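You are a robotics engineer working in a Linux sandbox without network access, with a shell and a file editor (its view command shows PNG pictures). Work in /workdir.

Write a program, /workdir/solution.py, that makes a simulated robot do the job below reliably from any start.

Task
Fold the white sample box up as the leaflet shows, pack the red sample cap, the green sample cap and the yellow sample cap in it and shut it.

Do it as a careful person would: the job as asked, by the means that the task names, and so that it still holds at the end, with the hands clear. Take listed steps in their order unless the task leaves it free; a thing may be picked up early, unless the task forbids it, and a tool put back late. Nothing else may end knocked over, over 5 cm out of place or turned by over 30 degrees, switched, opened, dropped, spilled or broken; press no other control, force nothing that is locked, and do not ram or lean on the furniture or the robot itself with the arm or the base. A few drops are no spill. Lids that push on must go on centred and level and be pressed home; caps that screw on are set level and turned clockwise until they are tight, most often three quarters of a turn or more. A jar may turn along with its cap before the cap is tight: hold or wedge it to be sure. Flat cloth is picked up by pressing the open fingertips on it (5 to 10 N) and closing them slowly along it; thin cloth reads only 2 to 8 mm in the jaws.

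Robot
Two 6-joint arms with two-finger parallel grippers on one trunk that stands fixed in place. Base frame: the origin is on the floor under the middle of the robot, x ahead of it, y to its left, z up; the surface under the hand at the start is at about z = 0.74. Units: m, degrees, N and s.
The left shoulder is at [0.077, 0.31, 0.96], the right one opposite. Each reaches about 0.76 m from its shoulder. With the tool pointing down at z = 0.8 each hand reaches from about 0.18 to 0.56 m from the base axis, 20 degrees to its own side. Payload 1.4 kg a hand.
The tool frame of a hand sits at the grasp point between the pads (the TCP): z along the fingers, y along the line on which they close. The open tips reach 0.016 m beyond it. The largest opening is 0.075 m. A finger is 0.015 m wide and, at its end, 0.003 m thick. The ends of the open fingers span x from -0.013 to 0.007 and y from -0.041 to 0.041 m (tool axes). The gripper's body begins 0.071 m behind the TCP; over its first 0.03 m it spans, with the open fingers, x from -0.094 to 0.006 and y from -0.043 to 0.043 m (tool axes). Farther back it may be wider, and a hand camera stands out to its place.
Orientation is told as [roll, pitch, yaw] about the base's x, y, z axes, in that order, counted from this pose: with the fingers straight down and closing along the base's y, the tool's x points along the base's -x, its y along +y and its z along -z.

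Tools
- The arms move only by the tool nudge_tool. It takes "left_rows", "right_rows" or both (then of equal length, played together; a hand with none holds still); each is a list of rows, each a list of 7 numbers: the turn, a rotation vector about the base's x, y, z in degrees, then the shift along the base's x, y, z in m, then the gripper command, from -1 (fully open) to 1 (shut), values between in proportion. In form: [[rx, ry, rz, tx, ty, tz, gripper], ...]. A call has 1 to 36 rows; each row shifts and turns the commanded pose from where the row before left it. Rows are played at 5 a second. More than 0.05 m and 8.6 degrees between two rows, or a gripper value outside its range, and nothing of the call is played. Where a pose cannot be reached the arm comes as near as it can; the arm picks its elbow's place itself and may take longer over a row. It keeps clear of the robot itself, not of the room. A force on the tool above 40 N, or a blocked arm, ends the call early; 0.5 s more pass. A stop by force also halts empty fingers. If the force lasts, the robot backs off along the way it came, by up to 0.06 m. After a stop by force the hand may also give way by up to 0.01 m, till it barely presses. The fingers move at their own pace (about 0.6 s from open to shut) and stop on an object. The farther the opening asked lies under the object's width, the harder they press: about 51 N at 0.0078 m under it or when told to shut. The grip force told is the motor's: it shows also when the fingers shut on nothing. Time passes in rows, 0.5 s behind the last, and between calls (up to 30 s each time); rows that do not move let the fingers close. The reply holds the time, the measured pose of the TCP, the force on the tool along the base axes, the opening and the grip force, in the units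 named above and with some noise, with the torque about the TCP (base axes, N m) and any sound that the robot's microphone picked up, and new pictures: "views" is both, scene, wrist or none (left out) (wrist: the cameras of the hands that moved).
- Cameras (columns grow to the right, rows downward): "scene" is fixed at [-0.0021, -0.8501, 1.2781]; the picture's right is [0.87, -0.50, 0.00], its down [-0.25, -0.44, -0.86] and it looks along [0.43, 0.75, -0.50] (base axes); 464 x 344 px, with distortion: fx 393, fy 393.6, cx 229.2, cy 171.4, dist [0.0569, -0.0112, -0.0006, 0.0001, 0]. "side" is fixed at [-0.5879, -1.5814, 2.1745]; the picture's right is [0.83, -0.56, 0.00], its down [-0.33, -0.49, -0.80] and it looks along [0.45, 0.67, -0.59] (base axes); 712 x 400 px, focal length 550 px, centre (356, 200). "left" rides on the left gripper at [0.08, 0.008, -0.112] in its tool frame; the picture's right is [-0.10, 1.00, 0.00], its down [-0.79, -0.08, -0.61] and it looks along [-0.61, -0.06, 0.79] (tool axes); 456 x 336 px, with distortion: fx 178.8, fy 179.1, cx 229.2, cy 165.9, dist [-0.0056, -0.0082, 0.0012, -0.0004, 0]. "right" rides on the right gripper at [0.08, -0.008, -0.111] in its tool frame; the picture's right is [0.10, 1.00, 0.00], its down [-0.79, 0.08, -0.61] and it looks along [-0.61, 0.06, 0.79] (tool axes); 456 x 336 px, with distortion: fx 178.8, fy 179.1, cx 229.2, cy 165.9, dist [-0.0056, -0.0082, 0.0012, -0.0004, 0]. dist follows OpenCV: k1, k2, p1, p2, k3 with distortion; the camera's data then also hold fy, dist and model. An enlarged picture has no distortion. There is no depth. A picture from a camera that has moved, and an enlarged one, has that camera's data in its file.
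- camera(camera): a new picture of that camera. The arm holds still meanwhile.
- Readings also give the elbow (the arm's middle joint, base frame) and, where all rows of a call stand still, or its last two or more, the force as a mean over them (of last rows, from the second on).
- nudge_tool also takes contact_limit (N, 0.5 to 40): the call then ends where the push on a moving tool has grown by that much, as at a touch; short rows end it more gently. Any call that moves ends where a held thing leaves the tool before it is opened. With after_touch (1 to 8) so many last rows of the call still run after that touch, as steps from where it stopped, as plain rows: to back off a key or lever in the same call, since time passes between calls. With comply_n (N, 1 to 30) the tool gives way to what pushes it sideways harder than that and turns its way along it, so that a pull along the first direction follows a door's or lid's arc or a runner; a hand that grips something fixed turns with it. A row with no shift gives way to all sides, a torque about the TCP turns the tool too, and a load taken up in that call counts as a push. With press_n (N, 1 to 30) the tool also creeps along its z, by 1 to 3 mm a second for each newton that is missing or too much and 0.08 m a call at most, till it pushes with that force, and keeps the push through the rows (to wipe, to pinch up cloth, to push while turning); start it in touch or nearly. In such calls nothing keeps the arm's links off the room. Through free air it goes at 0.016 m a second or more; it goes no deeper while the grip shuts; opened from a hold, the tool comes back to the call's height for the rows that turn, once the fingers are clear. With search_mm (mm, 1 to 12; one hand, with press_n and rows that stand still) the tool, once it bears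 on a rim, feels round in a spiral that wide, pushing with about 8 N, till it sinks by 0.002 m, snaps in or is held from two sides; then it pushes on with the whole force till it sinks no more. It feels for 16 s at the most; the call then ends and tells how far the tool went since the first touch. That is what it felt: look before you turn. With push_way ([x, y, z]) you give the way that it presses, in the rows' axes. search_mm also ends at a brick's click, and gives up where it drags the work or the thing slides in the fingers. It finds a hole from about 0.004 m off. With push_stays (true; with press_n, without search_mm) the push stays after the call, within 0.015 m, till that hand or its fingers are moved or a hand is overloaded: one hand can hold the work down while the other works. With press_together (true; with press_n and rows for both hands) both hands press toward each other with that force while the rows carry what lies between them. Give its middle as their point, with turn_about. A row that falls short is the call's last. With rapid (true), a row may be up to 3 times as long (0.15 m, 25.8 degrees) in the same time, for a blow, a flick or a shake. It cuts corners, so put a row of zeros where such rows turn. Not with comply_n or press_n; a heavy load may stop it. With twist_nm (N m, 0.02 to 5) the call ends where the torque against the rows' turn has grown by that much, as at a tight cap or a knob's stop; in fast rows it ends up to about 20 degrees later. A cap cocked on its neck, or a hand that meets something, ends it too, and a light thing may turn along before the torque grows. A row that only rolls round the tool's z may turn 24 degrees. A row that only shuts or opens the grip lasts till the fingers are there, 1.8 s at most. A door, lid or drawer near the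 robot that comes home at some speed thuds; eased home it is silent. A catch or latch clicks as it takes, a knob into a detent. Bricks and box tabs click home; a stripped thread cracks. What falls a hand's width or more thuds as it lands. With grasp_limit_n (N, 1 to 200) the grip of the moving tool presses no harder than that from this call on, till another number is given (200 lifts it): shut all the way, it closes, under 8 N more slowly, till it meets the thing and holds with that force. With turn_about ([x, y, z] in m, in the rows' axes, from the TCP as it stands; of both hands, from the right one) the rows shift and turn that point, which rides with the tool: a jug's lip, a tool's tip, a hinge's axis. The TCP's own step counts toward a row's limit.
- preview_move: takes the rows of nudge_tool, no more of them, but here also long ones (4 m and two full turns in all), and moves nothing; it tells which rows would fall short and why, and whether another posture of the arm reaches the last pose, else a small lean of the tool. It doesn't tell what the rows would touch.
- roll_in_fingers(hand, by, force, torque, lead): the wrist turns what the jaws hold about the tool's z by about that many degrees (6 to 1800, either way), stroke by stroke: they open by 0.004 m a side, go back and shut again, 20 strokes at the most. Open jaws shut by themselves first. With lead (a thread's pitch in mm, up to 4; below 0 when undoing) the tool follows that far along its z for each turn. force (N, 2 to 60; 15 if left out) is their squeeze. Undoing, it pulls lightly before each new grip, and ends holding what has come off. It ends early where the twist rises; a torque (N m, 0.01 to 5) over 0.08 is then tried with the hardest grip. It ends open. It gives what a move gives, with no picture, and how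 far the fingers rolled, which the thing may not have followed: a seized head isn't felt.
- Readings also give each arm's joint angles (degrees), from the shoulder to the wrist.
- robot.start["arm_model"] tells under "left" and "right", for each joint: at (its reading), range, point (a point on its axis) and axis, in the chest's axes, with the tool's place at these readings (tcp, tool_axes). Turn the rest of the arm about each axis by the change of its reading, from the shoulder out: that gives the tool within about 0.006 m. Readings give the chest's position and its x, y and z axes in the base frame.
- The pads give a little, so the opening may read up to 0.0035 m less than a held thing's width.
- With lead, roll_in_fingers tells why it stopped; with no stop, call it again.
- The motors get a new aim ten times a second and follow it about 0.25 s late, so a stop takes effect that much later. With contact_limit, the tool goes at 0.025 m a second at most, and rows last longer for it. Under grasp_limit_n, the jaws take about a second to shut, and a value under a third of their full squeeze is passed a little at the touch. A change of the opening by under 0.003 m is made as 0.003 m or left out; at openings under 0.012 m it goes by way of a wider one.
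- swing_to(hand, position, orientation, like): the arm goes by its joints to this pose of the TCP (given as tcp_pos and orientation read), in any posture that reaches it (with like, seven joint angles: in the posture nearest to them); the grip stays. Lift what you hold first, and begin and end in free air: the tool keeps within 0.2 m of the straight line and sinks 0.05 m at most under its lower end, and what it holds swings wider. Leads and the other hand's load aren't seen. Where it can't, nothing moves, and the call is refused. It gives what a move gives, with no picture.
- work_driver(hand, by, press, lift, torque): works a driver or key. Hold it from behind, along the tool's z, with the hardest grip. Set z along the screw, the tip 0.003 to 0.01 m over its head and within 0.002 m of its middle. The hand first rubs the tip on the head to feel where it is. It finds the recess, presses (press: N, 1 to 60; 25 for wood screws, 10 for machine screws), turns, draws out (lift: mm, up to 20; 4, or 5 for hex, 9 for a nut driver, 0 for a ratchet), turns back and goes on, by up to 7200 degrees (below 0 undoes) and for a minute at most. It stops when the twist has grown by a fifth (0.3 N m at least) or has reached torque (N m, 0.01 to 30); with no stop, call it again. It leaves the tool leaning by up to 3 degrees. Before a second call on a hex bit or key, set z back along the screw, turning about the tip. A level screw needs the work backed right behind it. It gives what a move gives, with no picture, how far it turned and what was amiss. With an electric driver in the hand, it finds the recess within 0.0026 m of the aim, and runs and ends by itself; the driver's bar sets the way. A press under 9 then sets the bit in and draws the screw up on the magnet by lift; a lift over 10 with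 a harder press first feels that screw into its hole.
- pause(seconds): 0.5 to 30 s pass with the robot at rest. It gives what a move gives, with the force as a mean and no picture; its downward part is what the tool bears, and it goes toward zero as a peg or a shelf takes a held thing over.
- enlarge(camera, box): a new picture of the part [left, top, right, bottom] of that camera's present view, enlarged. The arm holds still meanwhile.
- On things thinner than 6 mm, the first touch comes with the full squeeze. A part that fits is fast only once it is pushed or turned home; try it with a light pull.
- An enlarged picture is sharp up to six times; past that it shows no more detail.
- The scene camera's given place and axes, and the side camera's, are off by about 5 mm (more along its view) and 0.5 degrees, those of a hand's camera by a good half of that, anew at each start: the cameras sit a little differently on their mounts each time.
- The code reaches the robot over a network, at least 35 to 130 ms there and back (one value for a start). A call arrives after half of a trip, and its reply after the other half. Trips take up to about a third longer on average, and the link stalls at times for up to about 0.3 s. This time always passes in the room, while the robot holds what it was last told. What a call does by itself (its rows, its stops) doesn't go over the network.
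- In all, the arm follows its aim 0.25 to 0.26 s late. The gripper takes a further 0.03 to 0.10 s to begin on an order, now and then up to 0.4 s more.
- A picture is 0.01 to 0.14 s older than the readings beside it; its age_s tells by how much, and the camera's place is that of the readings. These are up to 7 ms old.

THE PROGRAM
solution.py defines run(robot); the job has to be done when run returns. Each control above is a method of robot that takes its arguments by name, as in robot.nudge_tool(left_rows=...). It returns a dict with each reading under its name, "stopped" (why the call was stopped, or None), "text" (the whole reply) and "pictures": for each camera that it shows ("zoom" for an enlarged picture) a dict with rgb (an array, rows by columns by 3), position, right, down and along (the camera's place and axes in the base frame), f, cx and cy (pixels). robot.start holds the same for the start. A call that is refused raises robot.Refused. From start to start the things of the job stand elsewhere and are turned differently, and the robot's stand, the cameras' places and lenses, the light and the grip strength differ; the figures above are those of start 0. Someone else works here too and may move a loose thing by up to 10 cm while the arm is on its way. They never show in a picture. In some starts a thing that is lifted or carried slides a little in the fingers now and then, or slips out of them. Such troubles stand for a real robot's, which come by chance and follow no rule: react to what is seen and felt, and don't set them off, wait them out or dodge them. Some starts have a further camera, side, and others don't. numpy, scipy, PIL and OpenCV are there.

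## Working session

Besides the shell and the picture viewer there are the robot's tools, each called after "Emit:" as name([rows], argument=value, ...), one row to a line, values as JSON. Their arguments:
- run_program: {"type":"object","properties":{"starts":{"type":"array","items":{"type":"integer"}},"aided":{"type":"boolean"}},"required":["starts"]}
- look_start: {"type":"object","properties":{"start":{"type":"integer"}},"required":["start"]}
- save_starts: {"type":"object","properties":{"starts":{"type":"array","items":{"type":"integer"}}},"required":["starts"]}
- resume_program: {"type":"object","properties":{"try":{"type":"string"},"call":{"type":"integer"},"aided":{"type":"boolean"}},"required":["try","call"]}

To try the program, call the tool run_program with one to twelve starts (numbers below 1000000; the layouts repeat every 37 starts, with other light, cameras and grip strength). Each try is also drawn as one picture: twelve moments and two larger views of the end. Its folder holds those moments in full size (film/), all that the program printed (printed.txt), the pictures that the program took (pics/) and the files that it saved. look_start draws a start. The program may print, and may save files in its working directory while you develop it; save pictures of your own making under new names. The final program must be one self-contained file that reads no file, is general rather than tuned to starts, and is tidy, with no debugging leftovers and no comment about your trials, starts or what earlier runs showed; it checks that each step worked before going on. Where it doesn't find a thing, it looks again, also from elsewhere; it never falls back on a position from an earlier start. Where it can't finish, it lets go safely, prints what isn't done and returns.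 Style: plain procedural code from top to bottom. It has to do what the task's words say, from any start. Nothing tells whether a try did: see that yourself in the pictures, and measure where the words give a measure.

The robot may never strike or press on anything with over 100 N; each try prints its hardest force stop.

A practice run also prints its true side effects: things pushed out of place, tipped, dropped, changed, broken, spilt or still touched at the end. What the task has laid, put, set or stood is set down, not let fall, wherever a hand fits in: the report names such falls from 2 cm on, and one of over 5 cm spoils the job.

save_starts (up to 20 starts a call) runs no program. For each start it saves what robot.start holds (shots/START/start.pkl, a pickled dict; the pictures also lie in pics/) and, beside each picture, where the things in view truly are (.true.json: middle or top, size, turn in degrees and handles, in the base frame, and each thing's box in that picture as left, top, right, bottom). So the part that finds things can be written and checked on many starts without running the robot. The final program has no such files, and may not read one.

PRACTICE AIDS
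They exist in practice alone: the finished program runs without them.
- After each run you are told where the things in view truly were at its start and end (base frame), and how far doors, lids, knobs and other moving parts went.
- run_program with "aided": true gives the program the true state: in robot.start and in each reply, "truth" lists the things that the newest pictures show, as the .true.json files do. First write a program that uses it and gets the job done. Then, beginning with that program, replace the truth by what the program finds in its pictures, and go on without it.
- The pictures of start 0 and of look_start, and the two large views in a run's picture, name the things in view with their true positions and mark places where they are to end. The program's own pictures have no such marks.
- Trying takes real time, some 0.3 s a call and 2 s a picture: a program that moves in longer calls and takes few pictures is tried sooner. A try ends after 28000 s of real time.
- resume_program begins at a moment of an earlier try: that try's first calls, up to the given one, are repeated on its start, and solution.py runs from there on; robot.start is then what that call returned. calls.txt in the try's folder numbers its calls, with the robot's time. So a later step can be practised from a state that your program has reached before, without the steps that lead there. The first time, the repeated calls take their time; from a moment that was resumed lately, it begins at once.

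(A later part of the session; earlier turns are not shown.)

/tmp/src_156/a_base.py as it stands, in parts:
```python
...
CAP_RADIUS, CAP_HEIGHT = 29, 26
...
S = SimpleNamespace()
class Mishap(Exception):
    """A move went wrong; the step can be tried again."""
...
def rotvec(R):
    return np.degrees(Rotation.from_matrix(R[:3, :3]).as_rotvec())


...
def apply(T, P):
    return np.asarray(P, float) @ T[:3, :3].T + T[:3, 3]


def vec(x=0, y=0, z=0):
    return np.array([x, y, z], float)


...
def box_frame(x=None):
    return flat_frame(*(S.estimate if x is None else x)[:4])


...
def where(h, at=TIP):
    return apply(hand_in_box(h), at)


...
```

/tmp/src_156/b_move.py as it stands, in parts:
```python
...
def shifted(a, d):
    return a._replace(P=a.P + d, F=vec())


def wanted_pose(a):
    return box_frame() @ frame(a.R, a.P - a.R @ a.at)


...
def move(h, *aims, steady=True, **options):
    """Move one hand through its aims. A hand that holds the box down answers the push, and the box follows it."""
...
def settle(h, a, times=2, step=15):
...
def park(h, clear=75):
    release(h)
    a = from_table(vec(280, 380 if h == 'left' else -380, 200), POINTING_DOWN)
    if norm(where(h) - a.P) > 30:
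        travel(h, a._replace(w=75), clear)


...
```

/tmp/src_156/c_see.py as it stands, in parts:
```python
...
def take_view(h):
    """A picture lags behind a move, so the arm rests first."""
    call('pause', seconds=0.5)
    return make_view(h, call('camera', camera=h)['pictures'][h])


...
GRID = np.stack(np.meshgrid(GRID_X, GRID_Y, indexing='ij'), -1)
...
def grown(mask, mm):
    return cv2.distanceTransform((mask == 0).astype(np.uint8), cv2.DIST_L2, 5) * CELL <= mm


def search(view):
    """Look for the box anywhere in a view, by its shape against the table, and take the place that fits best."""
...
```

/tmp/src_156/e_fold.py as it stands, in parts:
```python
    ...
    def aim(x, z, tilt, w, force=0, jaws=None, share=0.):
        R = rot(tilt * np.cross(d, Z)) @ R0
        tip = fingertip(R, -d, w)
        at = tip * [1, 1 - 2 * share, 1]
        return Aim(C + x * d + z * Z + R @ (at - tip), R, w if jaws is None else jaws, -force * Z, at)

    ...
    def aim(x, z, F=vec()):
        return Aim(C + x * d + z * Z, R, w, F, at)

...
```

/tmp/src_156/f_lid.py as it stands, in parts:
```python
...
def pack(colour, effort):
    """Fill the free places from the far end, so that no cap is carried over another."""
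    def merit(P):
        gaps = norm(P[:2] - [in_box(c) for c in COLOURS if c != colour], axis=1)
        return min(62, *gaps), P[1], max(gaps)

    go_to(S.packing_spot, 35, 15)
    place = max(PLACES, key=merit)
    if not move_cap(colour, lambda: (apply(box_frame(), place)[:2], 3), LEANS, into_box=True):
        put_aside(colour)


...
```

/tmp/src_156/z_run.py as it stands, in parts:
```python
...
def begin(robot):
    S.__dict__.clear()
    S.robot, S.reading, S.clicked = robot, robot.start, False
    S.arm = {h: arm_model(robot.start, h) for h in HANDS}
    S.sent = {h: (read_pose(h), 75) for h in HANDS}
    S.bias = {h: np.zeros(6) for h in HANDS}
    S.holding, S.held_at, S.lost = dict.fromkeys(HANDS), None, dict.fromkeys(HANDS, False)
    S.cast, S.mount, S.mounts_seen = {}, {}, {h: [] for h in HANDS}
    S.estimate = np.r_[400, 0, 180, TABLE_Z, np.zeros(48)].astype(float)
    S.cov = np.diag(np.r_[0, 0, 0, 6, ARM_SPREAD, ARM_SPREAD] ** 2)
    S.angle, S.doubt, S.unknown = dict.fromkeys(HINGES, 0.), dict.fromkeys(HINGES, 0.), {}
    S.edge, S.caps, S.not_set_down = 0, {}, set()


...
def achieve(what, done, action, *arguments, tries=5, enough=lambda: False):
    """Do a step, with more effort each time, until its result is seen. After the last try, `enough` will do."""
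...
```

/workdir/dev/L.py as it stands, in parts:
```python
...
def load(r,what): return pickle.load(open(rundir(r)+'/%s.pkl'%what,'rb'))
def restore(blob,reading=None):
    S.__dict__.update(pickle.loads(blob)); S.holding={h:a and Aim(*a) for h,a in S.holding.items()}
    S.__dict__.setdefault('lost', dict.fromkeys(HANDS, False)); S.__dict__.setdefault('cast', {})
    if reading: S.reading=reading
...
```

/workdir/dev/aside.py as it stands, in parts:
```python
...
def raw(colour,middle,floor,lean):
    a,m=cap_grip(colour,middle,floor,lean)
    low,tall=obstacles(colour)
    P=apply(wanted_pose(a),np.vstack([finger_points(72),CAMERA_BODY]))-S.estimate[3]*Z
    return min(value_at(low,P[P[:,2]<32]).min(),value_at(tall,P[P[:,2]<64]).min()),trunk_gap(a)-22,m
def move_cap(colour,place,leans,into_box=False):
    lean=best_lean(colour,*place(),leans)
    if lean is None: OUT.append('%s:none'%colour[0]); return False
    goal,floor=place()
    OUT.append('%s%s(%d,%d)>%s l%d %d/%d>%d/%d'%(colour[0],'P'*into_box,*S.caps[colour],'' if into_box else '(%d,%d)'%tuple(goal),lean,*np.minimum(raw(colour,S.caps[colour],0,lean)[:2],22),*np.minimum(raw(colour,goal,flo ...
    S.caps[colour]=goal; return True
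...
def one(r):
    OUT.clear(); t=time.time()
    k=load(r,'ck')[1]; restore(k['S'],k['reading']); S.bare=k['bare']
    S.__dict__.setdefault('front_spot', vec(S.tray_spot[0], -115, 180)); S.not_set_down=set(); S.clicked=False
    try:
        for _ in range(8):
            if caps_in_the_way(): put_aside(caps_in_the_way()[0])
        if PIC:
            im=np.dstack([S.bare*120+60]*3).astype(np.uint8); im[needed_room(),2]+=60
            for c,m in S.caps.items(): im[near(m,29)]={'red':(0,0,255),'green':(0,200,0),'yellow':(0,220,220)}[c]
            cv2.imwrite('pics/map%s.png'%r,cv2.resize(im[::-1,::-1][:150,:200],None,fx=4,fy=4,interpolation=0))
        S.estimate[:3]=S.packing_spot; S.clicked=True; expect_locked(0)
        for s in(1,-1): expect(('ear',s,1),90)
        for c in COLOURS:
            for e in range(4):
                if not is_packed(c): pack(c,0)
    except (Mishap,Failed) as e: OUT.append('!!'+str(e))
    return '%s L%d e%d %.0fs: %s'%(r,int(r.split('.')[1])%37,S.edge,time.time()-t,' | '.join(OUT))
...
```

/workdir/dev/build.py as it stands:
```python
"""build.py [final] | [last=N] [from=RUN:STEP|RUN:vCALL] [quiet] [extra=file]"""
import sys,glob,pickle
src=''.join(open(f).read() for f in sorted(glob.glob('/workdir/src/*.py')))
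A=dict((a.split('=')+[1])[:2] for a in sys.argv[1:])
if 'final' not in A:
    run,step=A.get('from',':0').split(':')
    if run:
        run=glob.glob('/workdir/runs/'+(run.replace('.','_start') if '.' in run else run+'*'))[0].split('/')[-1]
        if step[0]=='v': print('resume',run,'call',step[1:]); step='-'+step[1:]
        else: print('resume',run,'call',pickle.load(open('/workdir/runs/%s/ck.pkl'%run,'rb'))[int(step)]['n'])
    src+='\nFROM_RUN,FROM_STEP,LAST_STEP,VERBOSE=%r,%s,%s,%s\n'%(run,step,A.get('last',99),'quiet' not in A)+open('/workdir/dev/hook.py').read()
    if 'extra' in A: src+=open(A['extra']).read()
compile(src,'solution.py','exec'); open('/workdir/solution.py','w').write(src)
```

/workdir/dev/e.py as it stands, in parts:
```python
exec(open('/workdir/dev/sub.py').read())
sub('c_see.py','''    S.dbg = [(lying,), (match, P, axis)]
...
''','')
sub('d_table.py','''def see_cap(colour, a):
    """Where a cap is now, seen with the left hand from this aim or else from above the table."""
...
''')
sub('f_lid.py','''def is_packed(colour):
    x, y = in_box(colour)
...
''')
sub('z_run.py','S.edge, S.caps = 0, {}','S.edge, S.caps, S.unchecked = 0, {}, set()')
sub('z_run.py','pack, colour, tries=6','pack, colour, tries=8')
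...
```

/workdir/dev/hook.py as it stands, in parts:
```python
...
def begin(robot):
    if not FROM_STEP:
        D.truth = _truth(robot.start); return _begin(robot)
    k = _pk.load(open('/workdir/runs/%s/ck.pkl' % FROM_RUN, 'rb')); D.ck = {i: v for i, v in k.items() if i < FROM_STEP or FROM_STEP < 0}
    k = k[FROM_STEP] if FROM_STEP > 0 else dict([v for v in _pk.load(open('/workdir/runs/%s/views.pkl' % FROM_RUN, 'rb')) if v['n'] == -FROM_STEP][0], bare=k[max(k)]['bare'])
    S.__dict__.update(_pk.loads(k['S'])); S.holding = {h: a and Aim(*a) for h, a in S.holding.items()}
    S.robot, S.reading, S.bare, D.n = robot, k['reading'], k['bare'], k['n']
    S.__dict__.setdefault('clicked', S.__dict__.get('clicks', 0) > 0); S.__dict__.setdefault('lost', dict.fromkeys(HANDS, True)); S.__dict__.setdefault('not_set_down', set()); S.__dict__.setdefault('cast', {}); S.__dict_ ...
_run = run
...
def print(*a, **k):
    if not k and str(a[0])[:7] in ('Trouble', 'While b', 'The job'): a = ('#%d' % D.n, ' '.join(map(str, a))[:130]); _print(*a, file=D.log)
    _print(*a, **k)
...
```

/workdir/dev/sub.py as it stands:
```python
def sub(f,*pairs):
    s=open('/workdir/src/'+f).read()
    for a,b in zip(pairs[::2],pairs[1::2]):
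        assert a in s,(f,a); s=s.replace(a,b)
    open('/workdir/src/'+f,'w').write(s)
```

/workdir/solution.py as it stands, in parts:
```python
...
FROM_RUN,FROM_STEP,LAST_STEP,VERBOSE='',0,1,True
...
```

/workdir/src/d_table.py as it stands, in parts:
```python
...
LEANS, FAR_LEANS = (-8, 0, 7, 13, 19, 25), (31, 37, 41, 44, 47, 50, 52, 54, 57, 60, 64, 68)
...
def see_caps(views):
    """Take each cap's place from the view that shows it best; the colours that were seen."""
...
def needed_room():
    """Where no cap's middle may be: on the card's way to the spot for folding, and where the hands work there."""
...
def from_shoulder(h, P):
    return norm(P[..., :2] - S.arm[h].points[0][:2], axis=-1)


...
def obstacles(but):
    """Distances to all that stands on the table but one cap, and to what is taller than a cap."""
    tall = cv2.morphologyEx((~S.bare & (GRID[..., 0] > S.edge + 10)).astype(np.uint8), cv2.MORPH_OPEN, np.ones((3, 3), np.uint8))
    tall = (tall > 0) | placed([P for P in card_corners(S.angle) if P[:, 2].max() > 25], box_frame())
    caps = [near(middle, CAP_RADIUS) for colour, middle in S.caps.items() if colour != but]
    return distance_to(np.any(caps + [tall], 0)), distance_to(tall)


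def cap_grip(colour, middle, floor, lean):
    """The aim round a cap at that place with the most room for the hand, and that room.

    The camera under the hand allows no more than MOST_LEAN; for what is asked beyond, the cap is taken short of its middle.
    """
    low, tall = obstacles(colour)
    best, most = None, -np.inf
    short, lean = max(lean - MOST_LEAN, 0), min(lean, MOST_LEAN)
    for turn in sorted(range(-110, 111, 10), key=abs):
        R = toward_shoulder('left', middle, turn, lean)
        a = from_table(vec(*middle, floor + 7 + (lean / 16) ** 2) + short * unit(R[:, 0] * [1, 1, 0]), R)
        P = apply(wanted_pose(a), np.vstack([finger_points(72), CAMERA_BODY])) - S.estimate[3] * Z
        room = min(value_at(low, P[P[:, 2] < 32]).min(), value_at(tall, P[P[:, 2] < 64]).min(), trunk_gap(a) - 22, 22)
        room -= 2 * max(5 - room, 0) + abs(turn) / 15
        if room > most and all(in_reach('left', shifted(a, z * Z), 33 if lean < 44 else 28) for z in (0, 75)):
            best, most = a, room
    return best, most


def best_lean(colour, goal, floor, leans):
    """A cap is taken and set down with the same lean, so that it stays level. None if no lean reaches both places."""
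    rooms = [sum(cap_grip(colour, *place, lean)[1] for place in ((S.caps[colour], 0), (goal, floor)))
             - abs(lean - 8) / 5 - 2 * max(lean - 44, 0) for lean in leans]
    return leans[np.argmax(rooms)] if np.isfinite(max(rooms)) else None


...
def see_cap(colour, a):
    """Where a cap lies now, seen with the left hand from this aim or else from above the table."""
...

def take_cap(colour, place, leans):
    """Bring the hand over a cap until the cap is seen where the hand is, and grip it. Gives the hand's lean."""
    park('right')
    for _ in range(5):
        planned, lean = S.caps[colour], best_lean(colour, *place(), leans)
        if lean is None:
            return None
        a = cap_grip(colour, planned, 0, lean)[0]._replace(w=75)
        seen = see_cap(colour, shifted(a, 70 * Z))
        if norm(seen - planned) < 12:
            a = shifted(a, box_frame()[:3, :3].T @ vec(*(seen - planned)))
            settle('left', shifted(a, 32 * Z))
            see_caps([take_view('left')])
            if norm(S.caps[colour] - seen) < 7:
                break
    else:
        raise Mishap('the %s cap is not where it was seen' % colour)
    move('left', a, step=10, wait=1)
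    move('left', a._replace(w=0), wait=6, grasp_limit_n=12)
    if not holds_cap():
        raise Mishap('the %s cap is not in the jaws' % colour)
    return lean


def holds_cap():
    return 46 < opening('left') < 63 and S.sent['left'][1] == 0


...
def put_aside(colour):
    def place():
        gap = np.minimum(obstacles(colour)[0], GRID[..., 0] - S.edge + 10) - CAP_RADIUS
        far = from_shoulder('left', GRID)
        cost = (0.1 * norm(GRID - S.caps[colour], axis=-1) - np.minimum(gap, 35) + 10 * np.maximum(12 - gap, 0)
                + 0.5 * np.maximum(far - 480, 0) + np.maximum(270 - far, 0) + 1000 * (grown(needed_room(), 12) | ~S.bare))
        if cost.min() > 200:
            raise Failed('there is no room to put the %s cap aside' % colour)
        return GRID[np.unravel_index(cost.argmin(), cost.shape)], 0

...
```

View /workdir/pics/m.png

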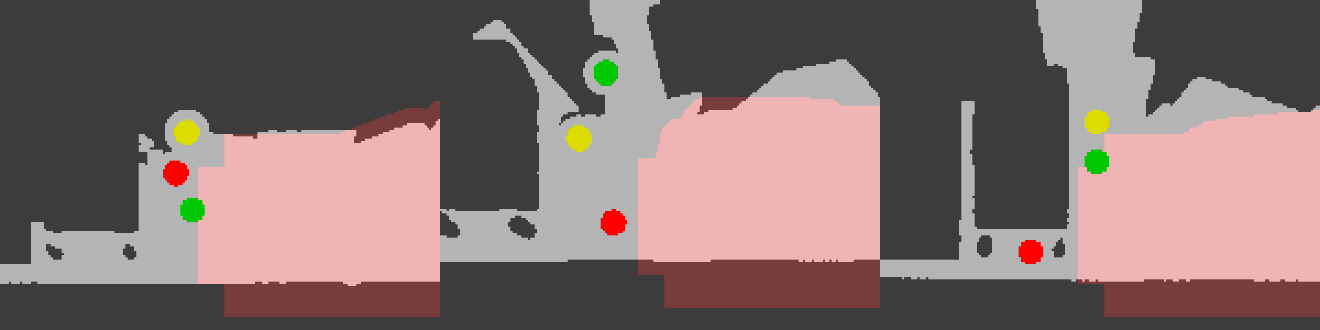

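```bash
cd /workdir && python3 - <<'E'
import glob,re,numpy as np
D=[]
for f in glob.glob('runs/1[3-5]*/log.txt'):
    L=open(f).read().splitlines(); aim=None
    for i,l in enumerate(L):
        m=re.search(r'lag l .* aim \[(.*)\]',l)
        if m: aim=np.array(m[1].split(),float)
        m=re.search(r'#\d+ \S*take_cap l \[(.*?)\] w(\d+) F\[(.*?)\]',l)
        if m and int(m[2])>70 and aim is not None:
            p=np.array(m[1].split(),float)
            if p[2]<45: D.append((p[2]-(aim[2]-32),np.linalg.norm((p-aim)[:2]),float(m[3].split()[2]),f))
A=np.array([d[:3] for d in D]); print(len(A)); print(np.percentile(A,[0,1,10,50,90,99,100],axis=0).round(1))
for d in sorted(D)[-6:]: print(d)
E
```

```text
281
[[-4.   0.  -2. ]
 [-3.   0.  -1. ]
 [-1.   0.   0. ]
 [ 1.   1.   0. ]
 [ 3.   2.2  1. ]
 [ 8.   4.2  1. ]
 [10.   5.4  7. ]]
(np.float64(5.0), np.float64(1.0), -0.0, 'runs/138_start96/log.txt')
(np.float64(8.0), np.float64(2.23606797749979), -0.0, 'runs/140_start6/log.txt')
(np.float64(8.0), np.float64(2.23606797749979), 1.0, 'runs/155_start227/log.txt')
(np.float64(8.0), np.float64(3.1622776601683795), -0.0, 'runs/139_start120/log.txt')
(np.float64(8.0), np.float64(4.0), 0.0, 'runs/138_start88/log.txt')
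(np.float64(10.0), np.float64(2.8284271247461903), 0.0, 'runs/140_start4/log.txt')
```

```bash
cd /workdir && python3 - <<'E'
exec(open('/workdir/dev/sub.py').read())
sub('d_table.py','''def cap_grip(colour, middle, floor, lean):
    """The aim round a cap at that place with the most room for the hand, and that room.
''','''def failed_grips(middle):
    """The orientations in which the hand has failed to take a cap at that place."""
    return [T[:3, :3] for T in S.failed_grips if norm(T[:2, 3] - middle) < 30]


def cap_grip(colour, middle, floor, lean):
    """The aim round a cap at that place with the most room for the hand, and that room.
''','''        room -= 2 * max(5 - room, 0) + abs(turn) / 15
''','''        room -= 2 * max(5 - room, 0) + abs(turn) / 15 + 30 * sum(norm(rotvec(R @ F.T)) < 25 for F in failed_grips(middle))
''','''    move('left', a, step=10, wait=1)
    move('left', a._replace(w=0), wait=6, grasp_limit_n=12)
    if not holds_cap():
        raise Mishap('the %s cap is not in the jaws' % colour)
    return lean
''','''    S.failed_grips.append(wanted_pose(a))
    move('left', a, step=10, wait=1)
    if where('left')[2] > a.P[2] + 12:
        raise Mishap('the left hand is held up')
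    move('left', a._replace(w=0), wait=6, grasp_limit_n=12)
    if not holds_cap():
        raise Mishap('the %s cap is not in the jaws' % colour)
    S.failed_grips.pop()
    return lean
''')
sub('f_lid.py','''    """Fill the free places from the far end, so that no cap is carried over another."""''','''    """Fill the free places from the far end, so that no cap is carried over another.

    A cap that the nearly upright hand can't get at is first moved to a better place, with any lean.
    """''','''    if not move_cap(colour, lambda: (apply(box_frame(), place)[:2], 3), LEANS, into_box=True):
''','''    hemmed_in = len(failed_grips(S.caps[colour])) > 1
    if hemmed_in or not move_cap(colour, lambda: (apply(box_frame(), place)[:2], 3), LEANS, into_box=True):
''')
sub('z_run.py','''S.edge, S.caps, S.not_set_down = 0, {}, set()''','''S.edge, S.caps, S.not_set_down, S.failed_grips = 0, {}, set(), []''')
E
sed -i "s/S.__dict__.setdefault('not_set_down', set());/S.__dict__.setdefault('not_set_down', set()); S.__dict__.setdefault('failed_grips', []);/" dev/hook.py
sed -i "s/S.not_set_down=set();/S.not_set_down=set(); S.failed_grips=[];/" dev/aside.py
cat > dev/x_hem.py <<'E'

def do_job():
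    global LAST_STEP
    S.caps.update(red=np.array([545., 110]), green=np.array([635., 105]), yellow=np.array([275., 255]))
    S.packing_spot = S.estimate[:3].copy()
    global PLACES, go_to, is_packed
    B = inv(box_frame())
    PLACES = (apply(B, vec(400, -40)) * [1, 1, 0],)
    go_to = lambda *a: None
    S.caps.pop('red'); 
    global COLOURS
    D.step = FROM_STEP
    COLOURS = ('red', 'green', 'yellow'); S.caps['red'] = np.array([545., 110])
    achieve('yellow moved', lambda: norm(S.caps['yellow'] - (400, -40)) < 30, pack, 'yellow', tries=8)
E
python3 - <<'E'
import pickle
v=pickle.load(open('/workdir/runs/157_start236/views.pkl','rb')); print([(x['n'],x['stack'][-30:]) for x in v[-3:]])
E
```

```text
[(57, 'cap/take_cap/see_cap/take_view'), (61, 'de/move_cap/take_cap/take_view'), (72, '_cap/set_down/glance/take_view')]
```

```bash
cd /workdir && cat > dev/x_hem.py <<'E'

def do_job():
    global PLACES, go_to
    PLACES = (apply(inv(box_frame()), vec(400, -40)) * [1, 1, 0],)
    go_to = lambda *a: None
    S.caps['green'] = np.array([700., -40])
    achieve('yellow moved', lambda: norm(S.caps['yellow'] - (400, -40)) < 30, pack, 'yellow', tries=8)
E
python3 dev/build.py from=157:v72 extra=dev/x_hem.py
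```

```text
resume 157_start236 call 72
```

Emit:
resume_program(try="157_start236", call=72, aided=true)

```text
start 236: the program ran to its end; ended at 218 s after 72 calls; force stops 0; side effects: kit box was pushed out of place; picture: runs/158_start236/film.png
truly, at the start (base frame, m): white sample box middle [0.401, -0.303, 0.741], turned 148.0 degrees; red sample cap middle [0.294, 0.035, 0.753], turned 8.0 degrees; white sample box inside top [0.4, -0.304, 0.743], turned 148.0 degrees; green sample cap middle [0.428, 0.095, 0.753], turned -134.0 degrees; yellow sample cap middle [0.552, 0.027, 0.753], turned -62.0 degrees; white sample box right side middle [0.305, -0.244, 0.741], turned to 0.0 degrees (shut 90.0, open 0.0); white paste jar middle [0.285, 0.365, 0.759], turned -90.0 degrees; white sample box right front ear middle [0.367, -0.144, 0.741], turned to -0.0 degrees (shut 90.0, open 0.0); white sample box front wall middle [0.462, -0.203, 0.741], turned to -0.0 degrees (shut 90.0, open 0.0); white sample box right back ear middle [0.244, -0.343, 0.741], turned to 0.0 degrees (shut 90.0, open 0.0); white sample box wall top middle [0.478, -0.178, 0.741], turned to -0.0 degrees (shut 90.0, open 0.0); white sample box back wall middle [0.34, -0.402, 0.741], turned to -0.0 degrees (shut 90.0, open 0.0); white sample box inner wall middle [0.492, -0.154, 0.741], turned to -0.0 degrees (shut 90.0, open 0.0); purple paste jar middle [0.285, 0.195, 0.759], turned -90.0 degrees; white sample box left side middle [0.497, -0.361, 0.741], turned to 0.0 degrees (shut 90.0, open 0.0); white sample box left front ear middle [0.558, -0.261, 0.741], turned to -0.0 degrees (shut 90.0, open 0.0)
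truly, at the end (base frame, m): white sample box middle [0.401, -0.303, 0.741], turned 148.0 degrees; red sample cap middle [0.556, 0.114, 0.753], turned 7.0 degrees; white sample box inside top [0.4, -0.304, 0.743], turned 148.0 degrees; green sample cap middle [0.645, 0.11, 0.753], turned -122.0 degrees; yellow sample cap middle [0.408, -0.033, 0.753], turned -109.0 degrees; white sample box right front ear middle [0.367, -0.144, 0.741], turned to -0.0 degrees (shut 90.0, open 0.0); white sample box inner wall middle [0.492, -0.154, 0.741], turned to -0.0 degrees (shut 90.0, open 0.0); white sample box wall top middle [0.478, -0.178, 0.741], turned to -0.0 degrees (shut 90.0, open 0.0); white sample box front wall middle [0.462, -0.203, 0.741], turned to -0.0 degrees (shut 90.0, open 0.0); white sample box right back ear middle [0.244, -0.343, 0.741], turned to 0.0 degrees (shut 90.0, open 0.0); white sample box back wall middle [0.34, -0.402, 0.741], turned to -0.0 degrees (shut 90.0, open 0.0); white sample box right lid wing middle [0.192, -0.447, 0.741], turned to 0.0 degrees (shut 90.0, open 0.0); white sample box lid middle [0.281, -0.498, 0.741], turned to 0.0 degrees (shut 90.0, open 0.0); white sample box right side middle [0.305, -0.244, 0.741], turned to 0.0 degrees (shut 90.0, open 0.0); purple paste jar middle [0.285, 0.195, 0.759], turned -90.0 degrees; white sample box left back ear middle [0.435, -0.461, 0.741], turned to 0.0 degrees (shut 90.0, open 0.0)
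truly, parts that move: white sample box right side turns from 90 (shut) to 0 (open) degrees: 0 at the start, 0 to 0 on the way, 0 at the end; white sample box right front ear turns from 90 (shut) to 0 (open) degrees: -0 at the start, -0 to -0 on the way, -0 at the end; white sample box front wall turns from 90 (shut) to 0 (open) degrees: -0 at the start, -0 to -0 on the way, -0 at the end; white sample box right back ear turns from 90 (shut) to 0 (open) degrees: 0 at the start, 0 to 0 on the way, 0 at the end; white sample box wall top turns from 90 (shut) to 0 (open) degrees: -0 at the start, -0 to -0 on the way, -0 at the end; white sample box back wall turns from 90 (shut) to 0 (open) degrees: -0 at the start, -0 to -0 on the way, -0 at the end; white sample box inner wall turns from 90 (shut) to 0 (open) degrees: -0 at the start, -0 to -0 on the way, -0 at the end; white sample box left side turns from 90 (shut) to 0 (open) degrees: 0 at the start, 0 to 0 on the way, 0 at the end
#76 Trouble before yellow moved: an arm cannot get to where it is wanted
#103 Trouble before yellow moved: the left hand is held up
1@72 yellow moved x3: box 386,-304,148 (401,-303,148)
The box is folded, packed and shut.
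calls 144 clock 218.0
```

```bash
cd /workdir && cut -c1-150 runs/158_start236/log.txt | grep -v "lag\|CAPS\|SEE" | head -70; python3 - <<'E'
import pickle,numpy as np
for v in pickle.load(open('/workdir/runs/158_start236/views.pkl','rb')):
    T=v['truth']; t=[x for k,x in T.items() if 'teal' in k]
    print(v['n'],v['stack'][-40:],[(np.round(x['centre'],3),x['yaw']) for x in t])
E
```

```text
==== step 1 call 72 yellow moved
#73 REACH pack/move_cap/take_cap/see_cap/travel left hand out of reach, approached as far as the a row 12 (row 12: the arm would meet the robot's body
  #73 pack/move_cap/take_cap/see_cap/travel l [ 442. -375.   81.] w75 F[ 0. -1.  0.]
#74 REACH pack/move_cap/take_cap/see_cap/travel left hand out of reach, approached as far as the a row 1 (row 1: the arm would meet the robot's body; 
  #74 pack/move_cap/take_cap/see_cap/travel l [ 442. -375.   81.] w75 F[ 0.  0. -1.]
#75 REACH pack/move_cap/take_cap/see_cap/travel left hand out of reach, approached as far as the a row 1 (row 1: the arm would meet the robot's body; 
  #75 pack/move_cap/take_cap/see_cap/travel l [ 442. -375.   81.] w75 F[ 0. -0. -1.]
#76 REACH pack/move_cap/take_cap/see_cap/travel left hand out of reach, approached as far as the a row 1 (row 1: the arm would meet the robot's body; 
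  #76 pack/move_cap/take_cap/see_cap/travel l [ 442. -375.   81.] w75 F[0. 0. 0.]
#76 Trouble before yellow moved: an arm cannot get to where it is wanted
  #77 recover/back_off l [ 442. -375.   80.] w75 F[-0.  0. -0.]
#78 REACH recover/back_off left hand out of reach, approached as far as the a row 1 (row 1: the arm would meet the robot's body; short by 0.003 m and 
  #78 recover/back_off l [ 443. -374.   85.] w75 F[ 1. -1.  0.]
#79 REACH recover/back_off left hand out of reach, approached as far as the a row 1 (row 1: the arm would meet the robot's body; short by 0.011 m and 
  #79 recover/back_off l [ 443. -375.   85.] w75 F[ 0. -0.  0.]
#80 REACH recover/back_off left hand out of reach, approached as far as the a row 1 (row 1: the arm would meet the robot's body; short by 0.011 m and 
  #80 recover/back_off l [ 443. -375.   85.] w75 F[-1.  1.  0.]
  #81 recover/back_off r [ 52. 123. 200.] w75 F[-0. -0.  0.]
  #82 recover/back_off r [ 52. 123. 200.] w75 F[-1. -0. -0.]
  #83 recover/overlook/travel l [ 439. -471.  204.] w75 F[-1. -0. -1.]
  #84 SWING recover/overlook/travel/take_stock l [-1. -0. -1.]
  #87 recover/overlook/travel r [ 85.  86. 205.] w75 F[-0. -0.  1.]
  #90 recover/overlook/travel r [ 60. 128. 206.] w75 F[ 1.  0. -0.]
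  #93 recover/overlook/travel l [ 262. -194.  205.] w75 F[ 1. -0. -1.]
  #96 pack/move_cap/take_cap/see_cap/travel l [ 386. -423.   76.] w75 F[-0.  0.  0.]
  #99 pack/move_cap/take_cap/settle l [ 375. -427.   51.] w74 F[ 2.  3. 12.]
  #100 pack/move_cap/take_cap/settle l [ 375. -428.   50.] w74 F[ 5.  5. 21.]
  #103 pack/move_cap/take_cap l [ 339. -448.   36.] w74 F[ 9.  6. 32.]
#103 Trouble before yellow moved: the left hand is held up
  #104 recover/back_off l [ 333. -453.   45.] w75 F[1. 1. 5.]
  #105 recover/back_off l [ 339. -449.   92.] w75 F[ 1. -0. -0.]
  #106 recover/back_off r [ 60. 126. 206.] w75 F[0. 1. 1.]
  #107 recover/back_off r [ 60. 126. 206.] w75 F[-1.  0. -0.]
  #108 recover/overlook/travel l [ 431. -479.  205.] w75 F[ 0.  0. -0.]
  #111 recover/overlook/travel r [ 86.  82. 205.] w75 F[ 0. -0. -1.]
  #114 recover/overlook/travel r [ 61. 126. 205.] w75 F[ 1.  0. -0.]
  #117 recover/overlook/travel l [ 258. -199.  206.] w75 F[ 1. -1. -0.]
  #120 pack/move_cap/take_cap/see_cap/travel l [ 386. -422.   80.] w75 F[-1.  0.  1.]
  #123 pack/move_cap/take_cap/settle l [ 385. -420.   41.] w75 F[ 0. -0.  1.]
  #126 pack/move_cap/take_cap l [ 385. -419.   11.] w75 F[-0. -1. -1.]
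  #127 pack/move_cap/take_cap l [ 386. -418.   10.] w56 F[0. 0. 1.]
  #128 pack/move_cap l [ 388. -416.   81.] w56 F[ 0.  0. -2.]
  #129 pack/move_cap/bring_cap/travel l [ 131. -229.   85.] w56 F[1. 0. 0.]
  #132 pack/move_cap/bring_cap/travel l [ 131. -229.   86.] w56 F[ 1.  0. -0.]
  #133 pack/move_cap/set_down/settle l [ 130. -229.   62.] w56 F[-1. -0.  1.]
  #134 pack/move_cap/set_down/settle l [ 131. -229.   60.] w56 F[-0.  1. -0.]
  #135 pack/move_cap/set_down/settle l [ 131. -228.   20.] w56 F[-0. -0.  0.]
  #136 pack/move_cap/set_down l [ 135. -231.    9.] w56 F[ 0. -0.  0.]
  #137 pack/move_cap/set_down l [ 133. -231.   10.] w70 F[ 0.  0. -0.]
  #138 pack/move_cap/set_down l [ 132. -231.   81.] w70 F[-1.  1.  0.]
1@72 yellow moved x3: box 386,-304,148 (401,-303,148)
  #141 back_off l [ 132. -230.   81.] w70 F[-1. -0. -0.]
  #142 back_off l [ 134. -230.   81.] w70 F[ 1.  0. -1.]
  #143 back_off r [ 60. 126. 205.] w75 F[ 0. -0. -0.]
  #144 back_off r [ 60. 126. 205.] w75 F[ 0. -1.  0.]
calls 144 clock 218.0
86 recover/overlook/take_view [(array([0.47 , 0.28 , 0.767]), -90.0)]
89 recover/overlook/take_view [(array([0.47 , 0.28 , 0.767]), -90.0)]
92 recover/overlook/take_view [(array([0.47 , 0.28 , 0.767]), -90.0)]
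95 recover/overlook/take_view []
98 pack/move_cap/take_cap/see_cap/take_view [(array([0.47 , 0.28 , 0.767]), -90.0)]
102 pack/move_cap/take_cap/take_view [(array([0.481, 0.282, 0.767]), -90.0)]
110 recover/overlook/take_view []
113 recover/overlook/take_view []
116 recover/overlook/take_view []
119 recover/overlook/take_view []
122 pack/move_cap/take_cap/see_cap/take_view [(array([0.527, 0.286, 0.767]), -88.0)]
125 pack/move_cap/take_cap/take_view [(array([0.527, 0.286, 0.767]), -88.0)]
131 pack/move_cap/look/glance/take_view []
140 pack/move_cap/set_down/glance/take_view []
```

```bash
cd /workdir && cat > dev/strip.py <<'E'
import sys; R_=sys.argv[1:]; sys.argv=sys.argv[:1]
__name__='x'; exec(open('/workdir/dev/aside.py').read())
for r in R_:
    k=load(r,'ck')[1]; restore(k['S'],k['reading']); S.bare=k['bare']; S.failed_grips=[]
    S.caps={'yellow':np.array([0.,0]),'red':np.array([700.,-300])}
    print(r,'edge',S.edge); t=time.time()
    for x in 5*round(S.edge/5)+np.array([30,40,50]):
        row=[]
        for y in (255,270,285,300):
            m=np.array([x,y],float); b=max((cap_grip('yellow',m,0,l)[1],l) for l in (-8,0,13,25))
            a=cap_grip('yellow',m,0,b[1])[0]; T=wanted_pose(a)
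            row.append('y%d l%d cam%d %d/%d'%(y,b[1],np.degrees(np.arctan2(T[1,0],T[0,0])),*raw('yellow',m,0,b[1])[:2]))
        print(x,' | '.join(row))
    print(time.time()-t)
E
OMP_NUM_THREADS=1 python3 dev/strip.py 157.236 138.88 149.213 138.102; grep -h "" runs/158_start236/printed.txt | head -3; python3 - <<'E'
import pickle,numpy as np
R=pickle.load(open('/workdir/runs/158_start236/rows.pkl','rb'))
for r in R:
    if r[0] in(73,96,100,103,120): print(r[0],r[4]['left_tcp_pos'],r[4]['left_orientation'],[v for k,v in r[4].items() if 'reach' in k])
E
```

```text
157.236 edge 222.4
250 y255 l25 cam86 12/13 | y270 l0 cam101 11/11 | y285 l13 cam85 12/13 | y300 l0 cam100 12/11
260 y255 l25 cam107 10/12 | y270 l25 cam101 11/14 | y285 l25 cam105 10/13 | y300 l25 cam100 10/15
270 y255 l25 cam-102 1/24 | y270 l25 cam101 1/24 | y285 l25 cam-104 1/23 | y300 l25 cam110 0/18
2.4378662109375
138.88 edge 222.4
250 y255 l25 cam86 12/13 | y270 l13 cam90 14/11 | y285 l13 cam85 12/13 | y300 l0 cam99 12/11
260 y255 l25 cam107 10/12 | y270 l25 cam101 11/14 | y285 l25 cam105 10/13 | y300 l25 cam99 10/15
270 y255 l25 cam107 0/22 | y270 l25 cam101 1/24 | y285 l25 cam-104 1/23 | y300 l25 cam109 0/18
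2.458878755569458
149.213 edge 278.4
310 y255 l25 cam119 20/34 | y270 l25 cam103 21/64 | y285 l25 cam-123 20/26 | y300 l25 cam-119 20/34
320 y255 l25 cam130 11/22 | y270 l25 cam133 11/16 | y285 l25 cam-133 11/16 | y300 l25 cam-129 11/23
330 y255 l13 cam-179 3/18 | y270 l13 cam-176 7/17 | y285 l13 cam176 7/17 | y300 l25 cam-139 2/15
2.28267765045166
138.102 edge 284.0
315 y255 l25 cam129 16/18 | y270 l25 cam123 15/32 | y285 l25 cam-123 15/31 | y300 l25 cam-130 16/18
325 y255 l13 cam-179 7/13 | y270 l13 cam-176 12/12 | y285 l13 cam176 12/12 | y300 l25 cam-140 5/10
335 y255 l25 cam150 0/6 | y270 l25 cam153 4/3 | y285 l25 cam-153 4/4 | y300 l13 cam179 0/23
1.9742929935455322
#76 Trouble before yellow moved: an arm cannot get to where it is wanted
#103 Trouble before yellow moved: the left hand is held up
1@72 yellow moved x3: box 386,-304,148 (401,-303,148)
73 [0.2283, 0.256, 0.8358] [-17.3, -8.9, -12.4] ["row 12 (row 12: the arm would meet the robot's body; short by 0.003 m and 5.0 degrees)"]
96 [0.29, 0.2514, 0.8338] [3.1, 7.3, -119.0] []
100 [0.3003, 0.2498, 0.8071] [5.8, 10.3, -118.2] []
103 [0.3388, 0.2483, 0.7941] [14.5, 15.8, -114.8] []
120 [0.2907, 0.2663, 0.8378] [2.8, -26.1, -71.4] []
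```

```bash
cd /workdir && python3 - <<'E'
exec(open('/workdir/dev/sub.py').read())
sub('d_table.py','''        gap = np.minimum(obstacles(colour)[0], GRID[..., 0] - S.edge + 10) - CAP_RADIUS
        far = from_shoulder('left', GRID)
        cost = (0.1 * norm(GRID - S.caps[colour], axis=-1) - np.minimum(gap, 35) + 10 * np.maximum(12 - gap, 0)
                + 0.5 * np.maximum(far - 480, 0) + np.maximum(270 - far, 0) + 1000 * (grown(needed_room(), 12) | ~S.bare))
        if cost.min() > 200:
''','''        gap, margin = obstacles(colour)[0] - CAP_RADIUS, GRID[..., 0] - S.edge - CAP_RADIUS
        far = from_shoulder('left', GRID)
        cost = (0.1 * norm(GRID - S.caps[colour], axis=-1) + 0.5 * np.maximum(far - 480, 0) + np.maximum(270 - far, 0)
                + 0.12 * np.maximum(35 - gap, 0) ** 2 + 0.5 * np.maximum(35 - margin, 0)
                + 1000 * (grown(needed_room(), 12) | (gap < 4) | (margin < 2)))
        if cost.min() > 300:
''')
E
OMP_NUM_THREADS=1 timeout 570 python3 dev/aside.py > /tmp/aside2.txt; python3 - <<'E'
import re
a=open('/tmp/aside1.txt').read().splitlines(); b=open('/tmp/aside2.txt').read().splitlines()
for x,y in zip(a,b):
    f=lambda s: re.sub(r' \d+s:',':',s)
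    if f(x)!=f(y): print(f(y))
E
OMP_NUM_THREADS=1 python3 dev/aside.py 138.88 138.102 126.28 130.28
```

```text
154.222 L0 e278: g(344,3)>(440,160) l7 22/22>22/22 | rP(353,183)> l25 22/22>22/22 | gP(440,160)> l0 22/22>14/22 | yP(578,187)> l25 22/22>11/22
155.223 L1 e295: r(322,-45)>(420,160) l7 22/22>22/22 | g(331,131)>(350,215) l7 22/22>22/22 | rP(420,160)> l25 22/22>22/22 | gP(350,215)> l0 22/22>12/22 | y:none | y(650,190)>(530,205) l37 22/22>22/22 | yP(530,205)> l19 22/22>11/22
155.225 L3 e195: g(399,137)>(400,160) l7 22/22>22/22 | y(277,-31)>(490,160) l7 22/22>22/22 | rP(234,165)> l25 22/1>22/22 | gP(400,160)> l0 16/22>13/22 | yP(490,160)> l25 21/22>12/22
155.227 L5 e284: r(331,22)>(350,160) l7 22/22>22/22 | y(462,33)>(445,160) l7 22/22>22/22 | rP(350,160)> l13 19/22>16/22 | gP(530,124)> l7 22/22>11/22 | yP(445,160)> l19 21/22>11/22
158.236 L14 e222: rP(540,107)> l25 20/22>22/22 | g:none | g(700,-40)>(545,105) l68 -21/22>1/22 | gP(545,105)> l13 21/22>7/22 | yP(275,255)> l25 -3/22>7/22
139.126 L15 e295: r(362,19)>(440,160) l7 22/22>22/22 | g(482,68)>(525,160) l7 22/22>17/22 | rP(440,160)> l25 18/22>22/22 | gP(525,160)> l19 22/22>11/22 | yP(347,158)> l7 22/22>11/22
139.130 L19 e278: y(520,118)>(425,160) l7 22/22>22/22 | r:none | r(629,130)>(530,140) l31 22/22>21/22 | rP(530,140)> l25 22/22>22/22 | gP(489,221)> l7 21/22>11/22 | yP(425,160)> l19 22/22>11/22
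140.20 L20 e278: r(358,47)>(360,160) l7 22/22>22/22 | y(535,38)>(490,160) l19 22/22>22/22 | rP(360,160)> l25 22/22>22/22 | gP(577,140)> l19 22/22>1/22 | yP(490,160)> l7 22/22>12/22
139.134 L23 e334: g(446,110)>(475,160) l7 22/22>22/22 | y(592,70)>(540,220) l25 22/22>22/22 | rP(394,205)> l25 22/22>21/22 | gP(475,160)> l7 22/22>11/22 | yP(540,220)> l25 22/22>13/22
140.136 L25 e345: r(390,129)>(410,160) l7 22/22>22/22 | rP(410,160)> l25 22/22>21/22 | g:none | g(638,86)>(520,165) l37 22/22>22/22 | gP(520,165)> l7 22/22>10/22 | y:none | y(680,181)>(530,205) l44 14/22>22/22 | yP(530,205)> l19 22/22>11/22
149.213 L28 e278: r(335,9)>(530,105) l13 22/22>21/22 | g(422,0)>(325,255) l37 22/22>15/16 | y(409,104)>(615,110) l44 22/22>20/22 | rP(530,105)> l25 21/22>22/22 | gP(325,255)> l13 8/11>9/22 | y:none | y(615,110)>(530,105) l37 6/22>22/22 | yP(530,105)> l13 21/22>7/22
151.218 L33 e300: r(482,52)>(495,160) l7 22/22>22/22 | g(403,147)>(405,160) l7 22/22>21/22 | rP(495,160)> l25 21/22>22/22 | gP(405,160)> l7 22/22>11/22 | y:none | y(659,37)>(520,160) l44 22/22>13/22 | yP(520,160)> l19 22/22>10/22
138.88 L14 e222 29s: r(278,30)>(255,100) l-8 22/22>22/22 | g(411,91)>(545,110) l13 22/22>22/22 | y(535,25)>(630,115) l44 22/22>20/22 | rP(255,100)> l25 22/19>22/22 | gP(545,110)> l13 15/22>9/22 | y:none | y(630,115)>(545,105) l37 6/22>22/22 | yP(545,105)> l13 21/22>7/22
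138.102 L28 e284 27s: r(339,10)>(530,100) l13 22/22>22/22 | g(426,0)>(325,260) l13 22/22>9/13 | y(413,105)>(615,105) l44 22/22>20/22 | rP(530,100)> l25 22/22>22/22 | gP(325,260)> l13 9/13>9/22 | y:none | y(615,105)>(530,105) l37 6/22>22/22 | yP(530,105)> l13 20/22>8/22
126.28 L28 e267 20s: r(339,4)>(330,260) l13 22/22>13/16 | g(424,-9)>(530,100) l13 22/22>22/22 | y(416,93)>(605,100) l41 21/22>13/22 | rP(330,260)> l13 13/16>16/22 | gP(530,100)> l7 10/22>11/22 | yP(605,100)> l25 -1/22>11/22
130.28 L28 e278 27s: r(337,9)>(530,105) l13 22/22>21/22 | g(424,0)>(325,290) l13 22/22>12/13 | y(411,103)>(615,110) l44 22/22>20/22 | rP(530,105)> l25 21/22>22/22 | gP(325,290)> l13 12/13>9/22 | y:none | y(615,110)>(530,105) l37 6/22>22/22 | yP(530,105)> l13 21/22>8/22
```

```bash
cd /workdir && python3 - <<'E'
import glob,re,numpy as np
for pat in (r'take_cap/settle',r'take_cap'):
    D=[]
    for f in glob.glob('runs/1[2-5]*/log.txt'):
        for l in open(f):
            m=re.search(r'#\d+ \S*'+pat+r' l \[(.*?)\] w(\d+) F\[(.*?)\]',l)
            if m and int(m[2])>70: F=np.array(m[3].split(),float); D.append((round(np.linalg.norm(F)),F[2],f.split('/')[1],l.split()[0]))
    print(len(D),sorted(D)[-8:])
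E
```

```text
715 [(3, np.float64(-0.0), '155_start231', '#401'), (3, np.float64(1.0), '140_start20', '#451'), (4, np.float64(-2.0), '155_start223', '#478'), (4, np.float64(0.0), '140_start18', '#383'), (5, np.float64(-1.0), '140_start4', '#432'), (13, np.float64(0.0), '140_start4', '#411'), (13, np.float64(12.0), '158_start236', '#99'), (22, np.float64(21.0), '158_start236', '#100')]
359 [(3, np.float64(0.0), '149_start213', '#492'), (3, np.float64(0.0), '155_start226', '#386'), (3, np.float64(1.0), '139_start126', '#458'), (3, np.float64(2.0), '139_start134', '#426'), (4, np.float64(-2.0), '139_start130', '#24'), (4, np.float64(0.0), '149_start221', '#734'), (8, np.float64(7.0), '138_start88', '#527'), (34, np.float64(32.0), '158_start236', '#103')]
```

```bash
cd /workdir && python3 - <<'E'
exec(open('/workdir/dev/sub.py').read())
s=open('/workdir/src/d_table.py').read()
old=s[s.index("def take_cap("):s.index("def holds_cap(")]
new='''def check_clear():
    if S.reading['left_contact_force'][2] > 8:
        raise Mishap('a finger has come down on something')


def grip_cap(colour, a):
    """Go down round a cap and shut the jaws. False if on the way the cap is seen to lie elsewhere."""
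    aimed_at = S.caps[colour]
    try:
        settle('left', shifted(a, 32 * Z))
        check_clear()
        see_caps([take_view('left')])
        if norm(S.caps[colour] - aimed_at) > 7:
            return False
        move('left', a, step=10, wait=1)
        check_clear()
        move('left', a._replace(w=0), wait=6, grasp_limit_n=12)
        if not holds_cap():
            raise Mishap('the %s cap is not in the jaws' % colour)
    except Mishap:
        S.failed_grips.append(wanted_pose(a))
        raise
    return True


def take_cap(colour, place, leans):
    """Bring the hand over a cap until the cap is seen where the hand is, and grip it. Gives the hand's lean."""
    park('right')
    for _ in range(5):
        planned, lean = S.caps[colour], best_lean(colour, *place(), leans)
        if lean is None:
            return None
        a = cap_grip(colour, planned, 0, lean)[0]._replace(w=75)
        off = see_cap(colour, shifted(a, 70 * Z)) - planned
        if norm(off) < 12 and grip_cap(colour, shifted(a, box_frame()[:3, :3].T @ vec(*off))):
            return lean
    raise Mishap('the %s cap is not where it was seen' % colour)


'''
sub('d_table.py',old,new)
E
cat > /tmp/edge.py <<'E'
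import sys; sys.argv=sys.argv[:1]
__name__='x'; exec(open('/workdir/dev/aside.py').read())
_r=restore
for d in (-8,5,10):
    def restore(*a): _r(*a); S.edge+=d
    for r in ('157.236','149.213'): print(one(r))
E
OMP_NUM_THREADS=1 python3 /tmp/edge.py
```

```text
157.236 L14 e214 16s: r(277,34)>(255,100) l-8 22/22>22/22 | g(410,96)>(545,110) l13 22/22>22/22 | y(538,24)>(630,110) l41 21/22>19/22 | rP(255,100)> l25 22/19>22/22 | gP(545,110)> l13 15/22>9/22 | y:none | y(630,110)>(545,105) l37 10/22>22/22 | yP(545,105)> l13 21/22>7/22
149.213 L28 e270 14s: r(335,9)>(530,105) l13 22/22>21/22 | g(422,0)>(325,255) l37 22/22>15/16 | y(409,104)>(615,110) l44 22/22>20/22 | rP(530,105)> l25 21/22>22/22 | gP(325,255)> l13 8/11>9/22 | y:none | y(615,110)>(530,105) l37 6/22>22/22 | yP(530,105)> l13 21/22>7/22
157.236 L14 e227 28s: r(277,34)>(545,110) l13 22/22>22/22 | g(410,96)>(630,110) l44 22/22>17/22 | y(538,24)>(715,140) l47 22/22>-8/22 | rP(545,110)> l25 17/22>22/22 | g:none | g(630,110)>(545,105) l37 10/22>22/22 | gP(545,105)> l13 21/22>9/22 | y:none | y(715,140)>(545,105) l47 -8/22>14/22 | yP(545,105)> l13 21/22>7/22
149.213 L28 e283 15s: r(335,9)>(530,105) l13 22/22>21/22 | g(422,0)>(325,255) l37 22/22>15/16 | y(409,104)>(615,110) l44 22/22>20/22 | rP(530,105)> l25 21/22>22/22 | gP(325,255)> l13 8/11>9/22 | y:none | y(615,110)>(530,105) l37 6/22>22/22 | yP(530,105)> l13 21/22>7/22
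157.236 L14 e232 28s: r(277,34)>(545,110) l13 22/22>22/22 | g(410,96)>(630,110) l44 22/22>17/22 | y(538,24)>(715,140) l47 22/22>-8/22 | rP(545,110)> l25 17/22>22/22 | g:none | g(630,110)>(545,105) l37 10/22>22/22 | gP(545,105)> l13 21/22>9/22 | y:none | y(715,140)>(545,105) l47 -8/22>14/22 | yP(545,105)> l13 21/22>7/22
149.213 L28 e288 14s: r(335,9)>(530,105) l13 22/22>21/22 | g(422,0)>(325,255) l37 22/22>15/16 | y(409,104)>(615,110) l44 22/22>20/22 | rP(530,105)> l25 21/22>22/22 | gP(325,255)> l13 8/11>9/22 | y:none | y(615,110)>(530,105) l37 6/22>22/22 | yP(530,105)> l13 21/22>7/22
```

```bash
cd /workdir && python3 - <<'E'
exec(open('/workdir/dev/sub.py').read())
sub('d_table.py','''        cost = (0.1 * norm(GRID - S.caps[colour], axis=-1) + 0.5 * np.maximum(far - 480, 0) + np.maximum(270 - far, 0)
                + 0.12 * np.maximum(35 - gap, 0) ** 2 + 0.5 * np.maximum(35 - margin, 0)
                + 1000 * (grown(needed_room(), 12) | (gap < 4) | (margin < 2)))
        if cost.min() > 300:
''','''        cost = (0.1 * norm(GRID - S.caps[colour], axis=-1) + np.interp(far, [0, 270, 480, 590, 800], [270, 0, 0, 55, 370])
                + 0.12 * np.maximum(35 - gap, 0) ** 2 + np.interp(margin, [-5, 3, 35], [40, 16, 0])
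                + 1000 * (grown(needed_room(), 12) | (gap < 4) | (margin < -5)))
        if cost.min() > 400:
''')
E
sed -i 's/for d in (-8,5,10)/for d in (-8,0,6,12,20)/' /tmp/edge.py; OMP_NUM_THREADS=1 python3 /tmp/edge.py | grep L14;  OMP_NUM_THREADS=1 timeout 400 python3 dev/aside.py > /tmp/aside3.txt; python3 - <<'E'
import re
a=open('/tmp/aside2.txt').read().splitlines(); b=open('/tmp/aside3.txt').read().splitlines()
for x,y in zip(a,b):
    f=lambda s: re.sub(r' \d+s:',':',s)
    if f(x)!=f(y): print(f(y))
E
```

```text
157.236 L14 e214 16s: r(277,34)>(255,100) l-8 22/22>22/22 | g(410,96)>(545,110) l13 22/22>22/22 | y(538,24)>(625,115) l44 22/22>16/22 | rP(255,100)> l25 22/19>22/22 | gP(545,110)> l13 12/22>9/22 | y:none | y(625,115)>(545,105) l37 6/22>22/22 | yP(545,105)> l13 21/22>7/22
157.236 L14 e222 16s: r(277,34)>(255,100) l-8 22/22>22/22 | g(410,96)>(545,110) l13 22/22>22/22 | y(538,24)>(625,115) l44 22/22>16/22 | rP(255,100)> l25 22/19>22/22 | gP(545,110)> l13 12/22>9/22 | y:none | y(625,115)>(545,105) l37 6/22>22/22 | yP(545,105)> l13 21/22>7/22
157.236 L14 e228 18s: r(277,34)>(255,100) l-8 22/22>22/22 | g(410,96)>(545,110) l13 22/22>22/22 | y(538,24)>(625,115) l44 22/22>16/22 | rP(255,100)> l25 22/19>22/22 | gP(545,110)> l13 12/22>9/22 | y:none | y(625,115)>(545,105) l37 6/22>22/22 | yP(545,105)> l13 21/22>7/22
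157.236 L14 e234 17s: r(277,34)>(545,110) l13 22/22>22/22 | g(410,96)>(625,115) l44 22/22>13/22 | y(538,24)>(265,265) l37 22/22>10/7 | rP(545,110)> l25 16/22>22/22 | g:none | g(625,115)>(545,105) l44 10/22>22/22 | gP(545,105)> l13 21/22>7/22 | yP(265,265)> l13 3/22>9/22
157.236 L14 e242 17s: r(277,34)>(545,110) l13 22/22>22/22 | g(410,96)>(625,115) l44 22/22>13/22 | y(538,24)>(275,255) l44 22/22>2/20 | rP(545,110)> l25 16/22>22/22 | g:none | g(625,115)>(545,105) l44 10/22>22/22 | gP(545,105)> l13 21/22>7/22 | yP(275,255)> l25 -3/22>7/22
```

```bash
cd /workdir && python3 dev/build.py final && cp solution.py /tmp/solution_159.py && cp -r src /tmp/src_159 && diff /tmp/solution_156.py solution.py | grep -c '^[<>]'; awk 'length>130' solution.py | wc -l
```

```text
73
1
```

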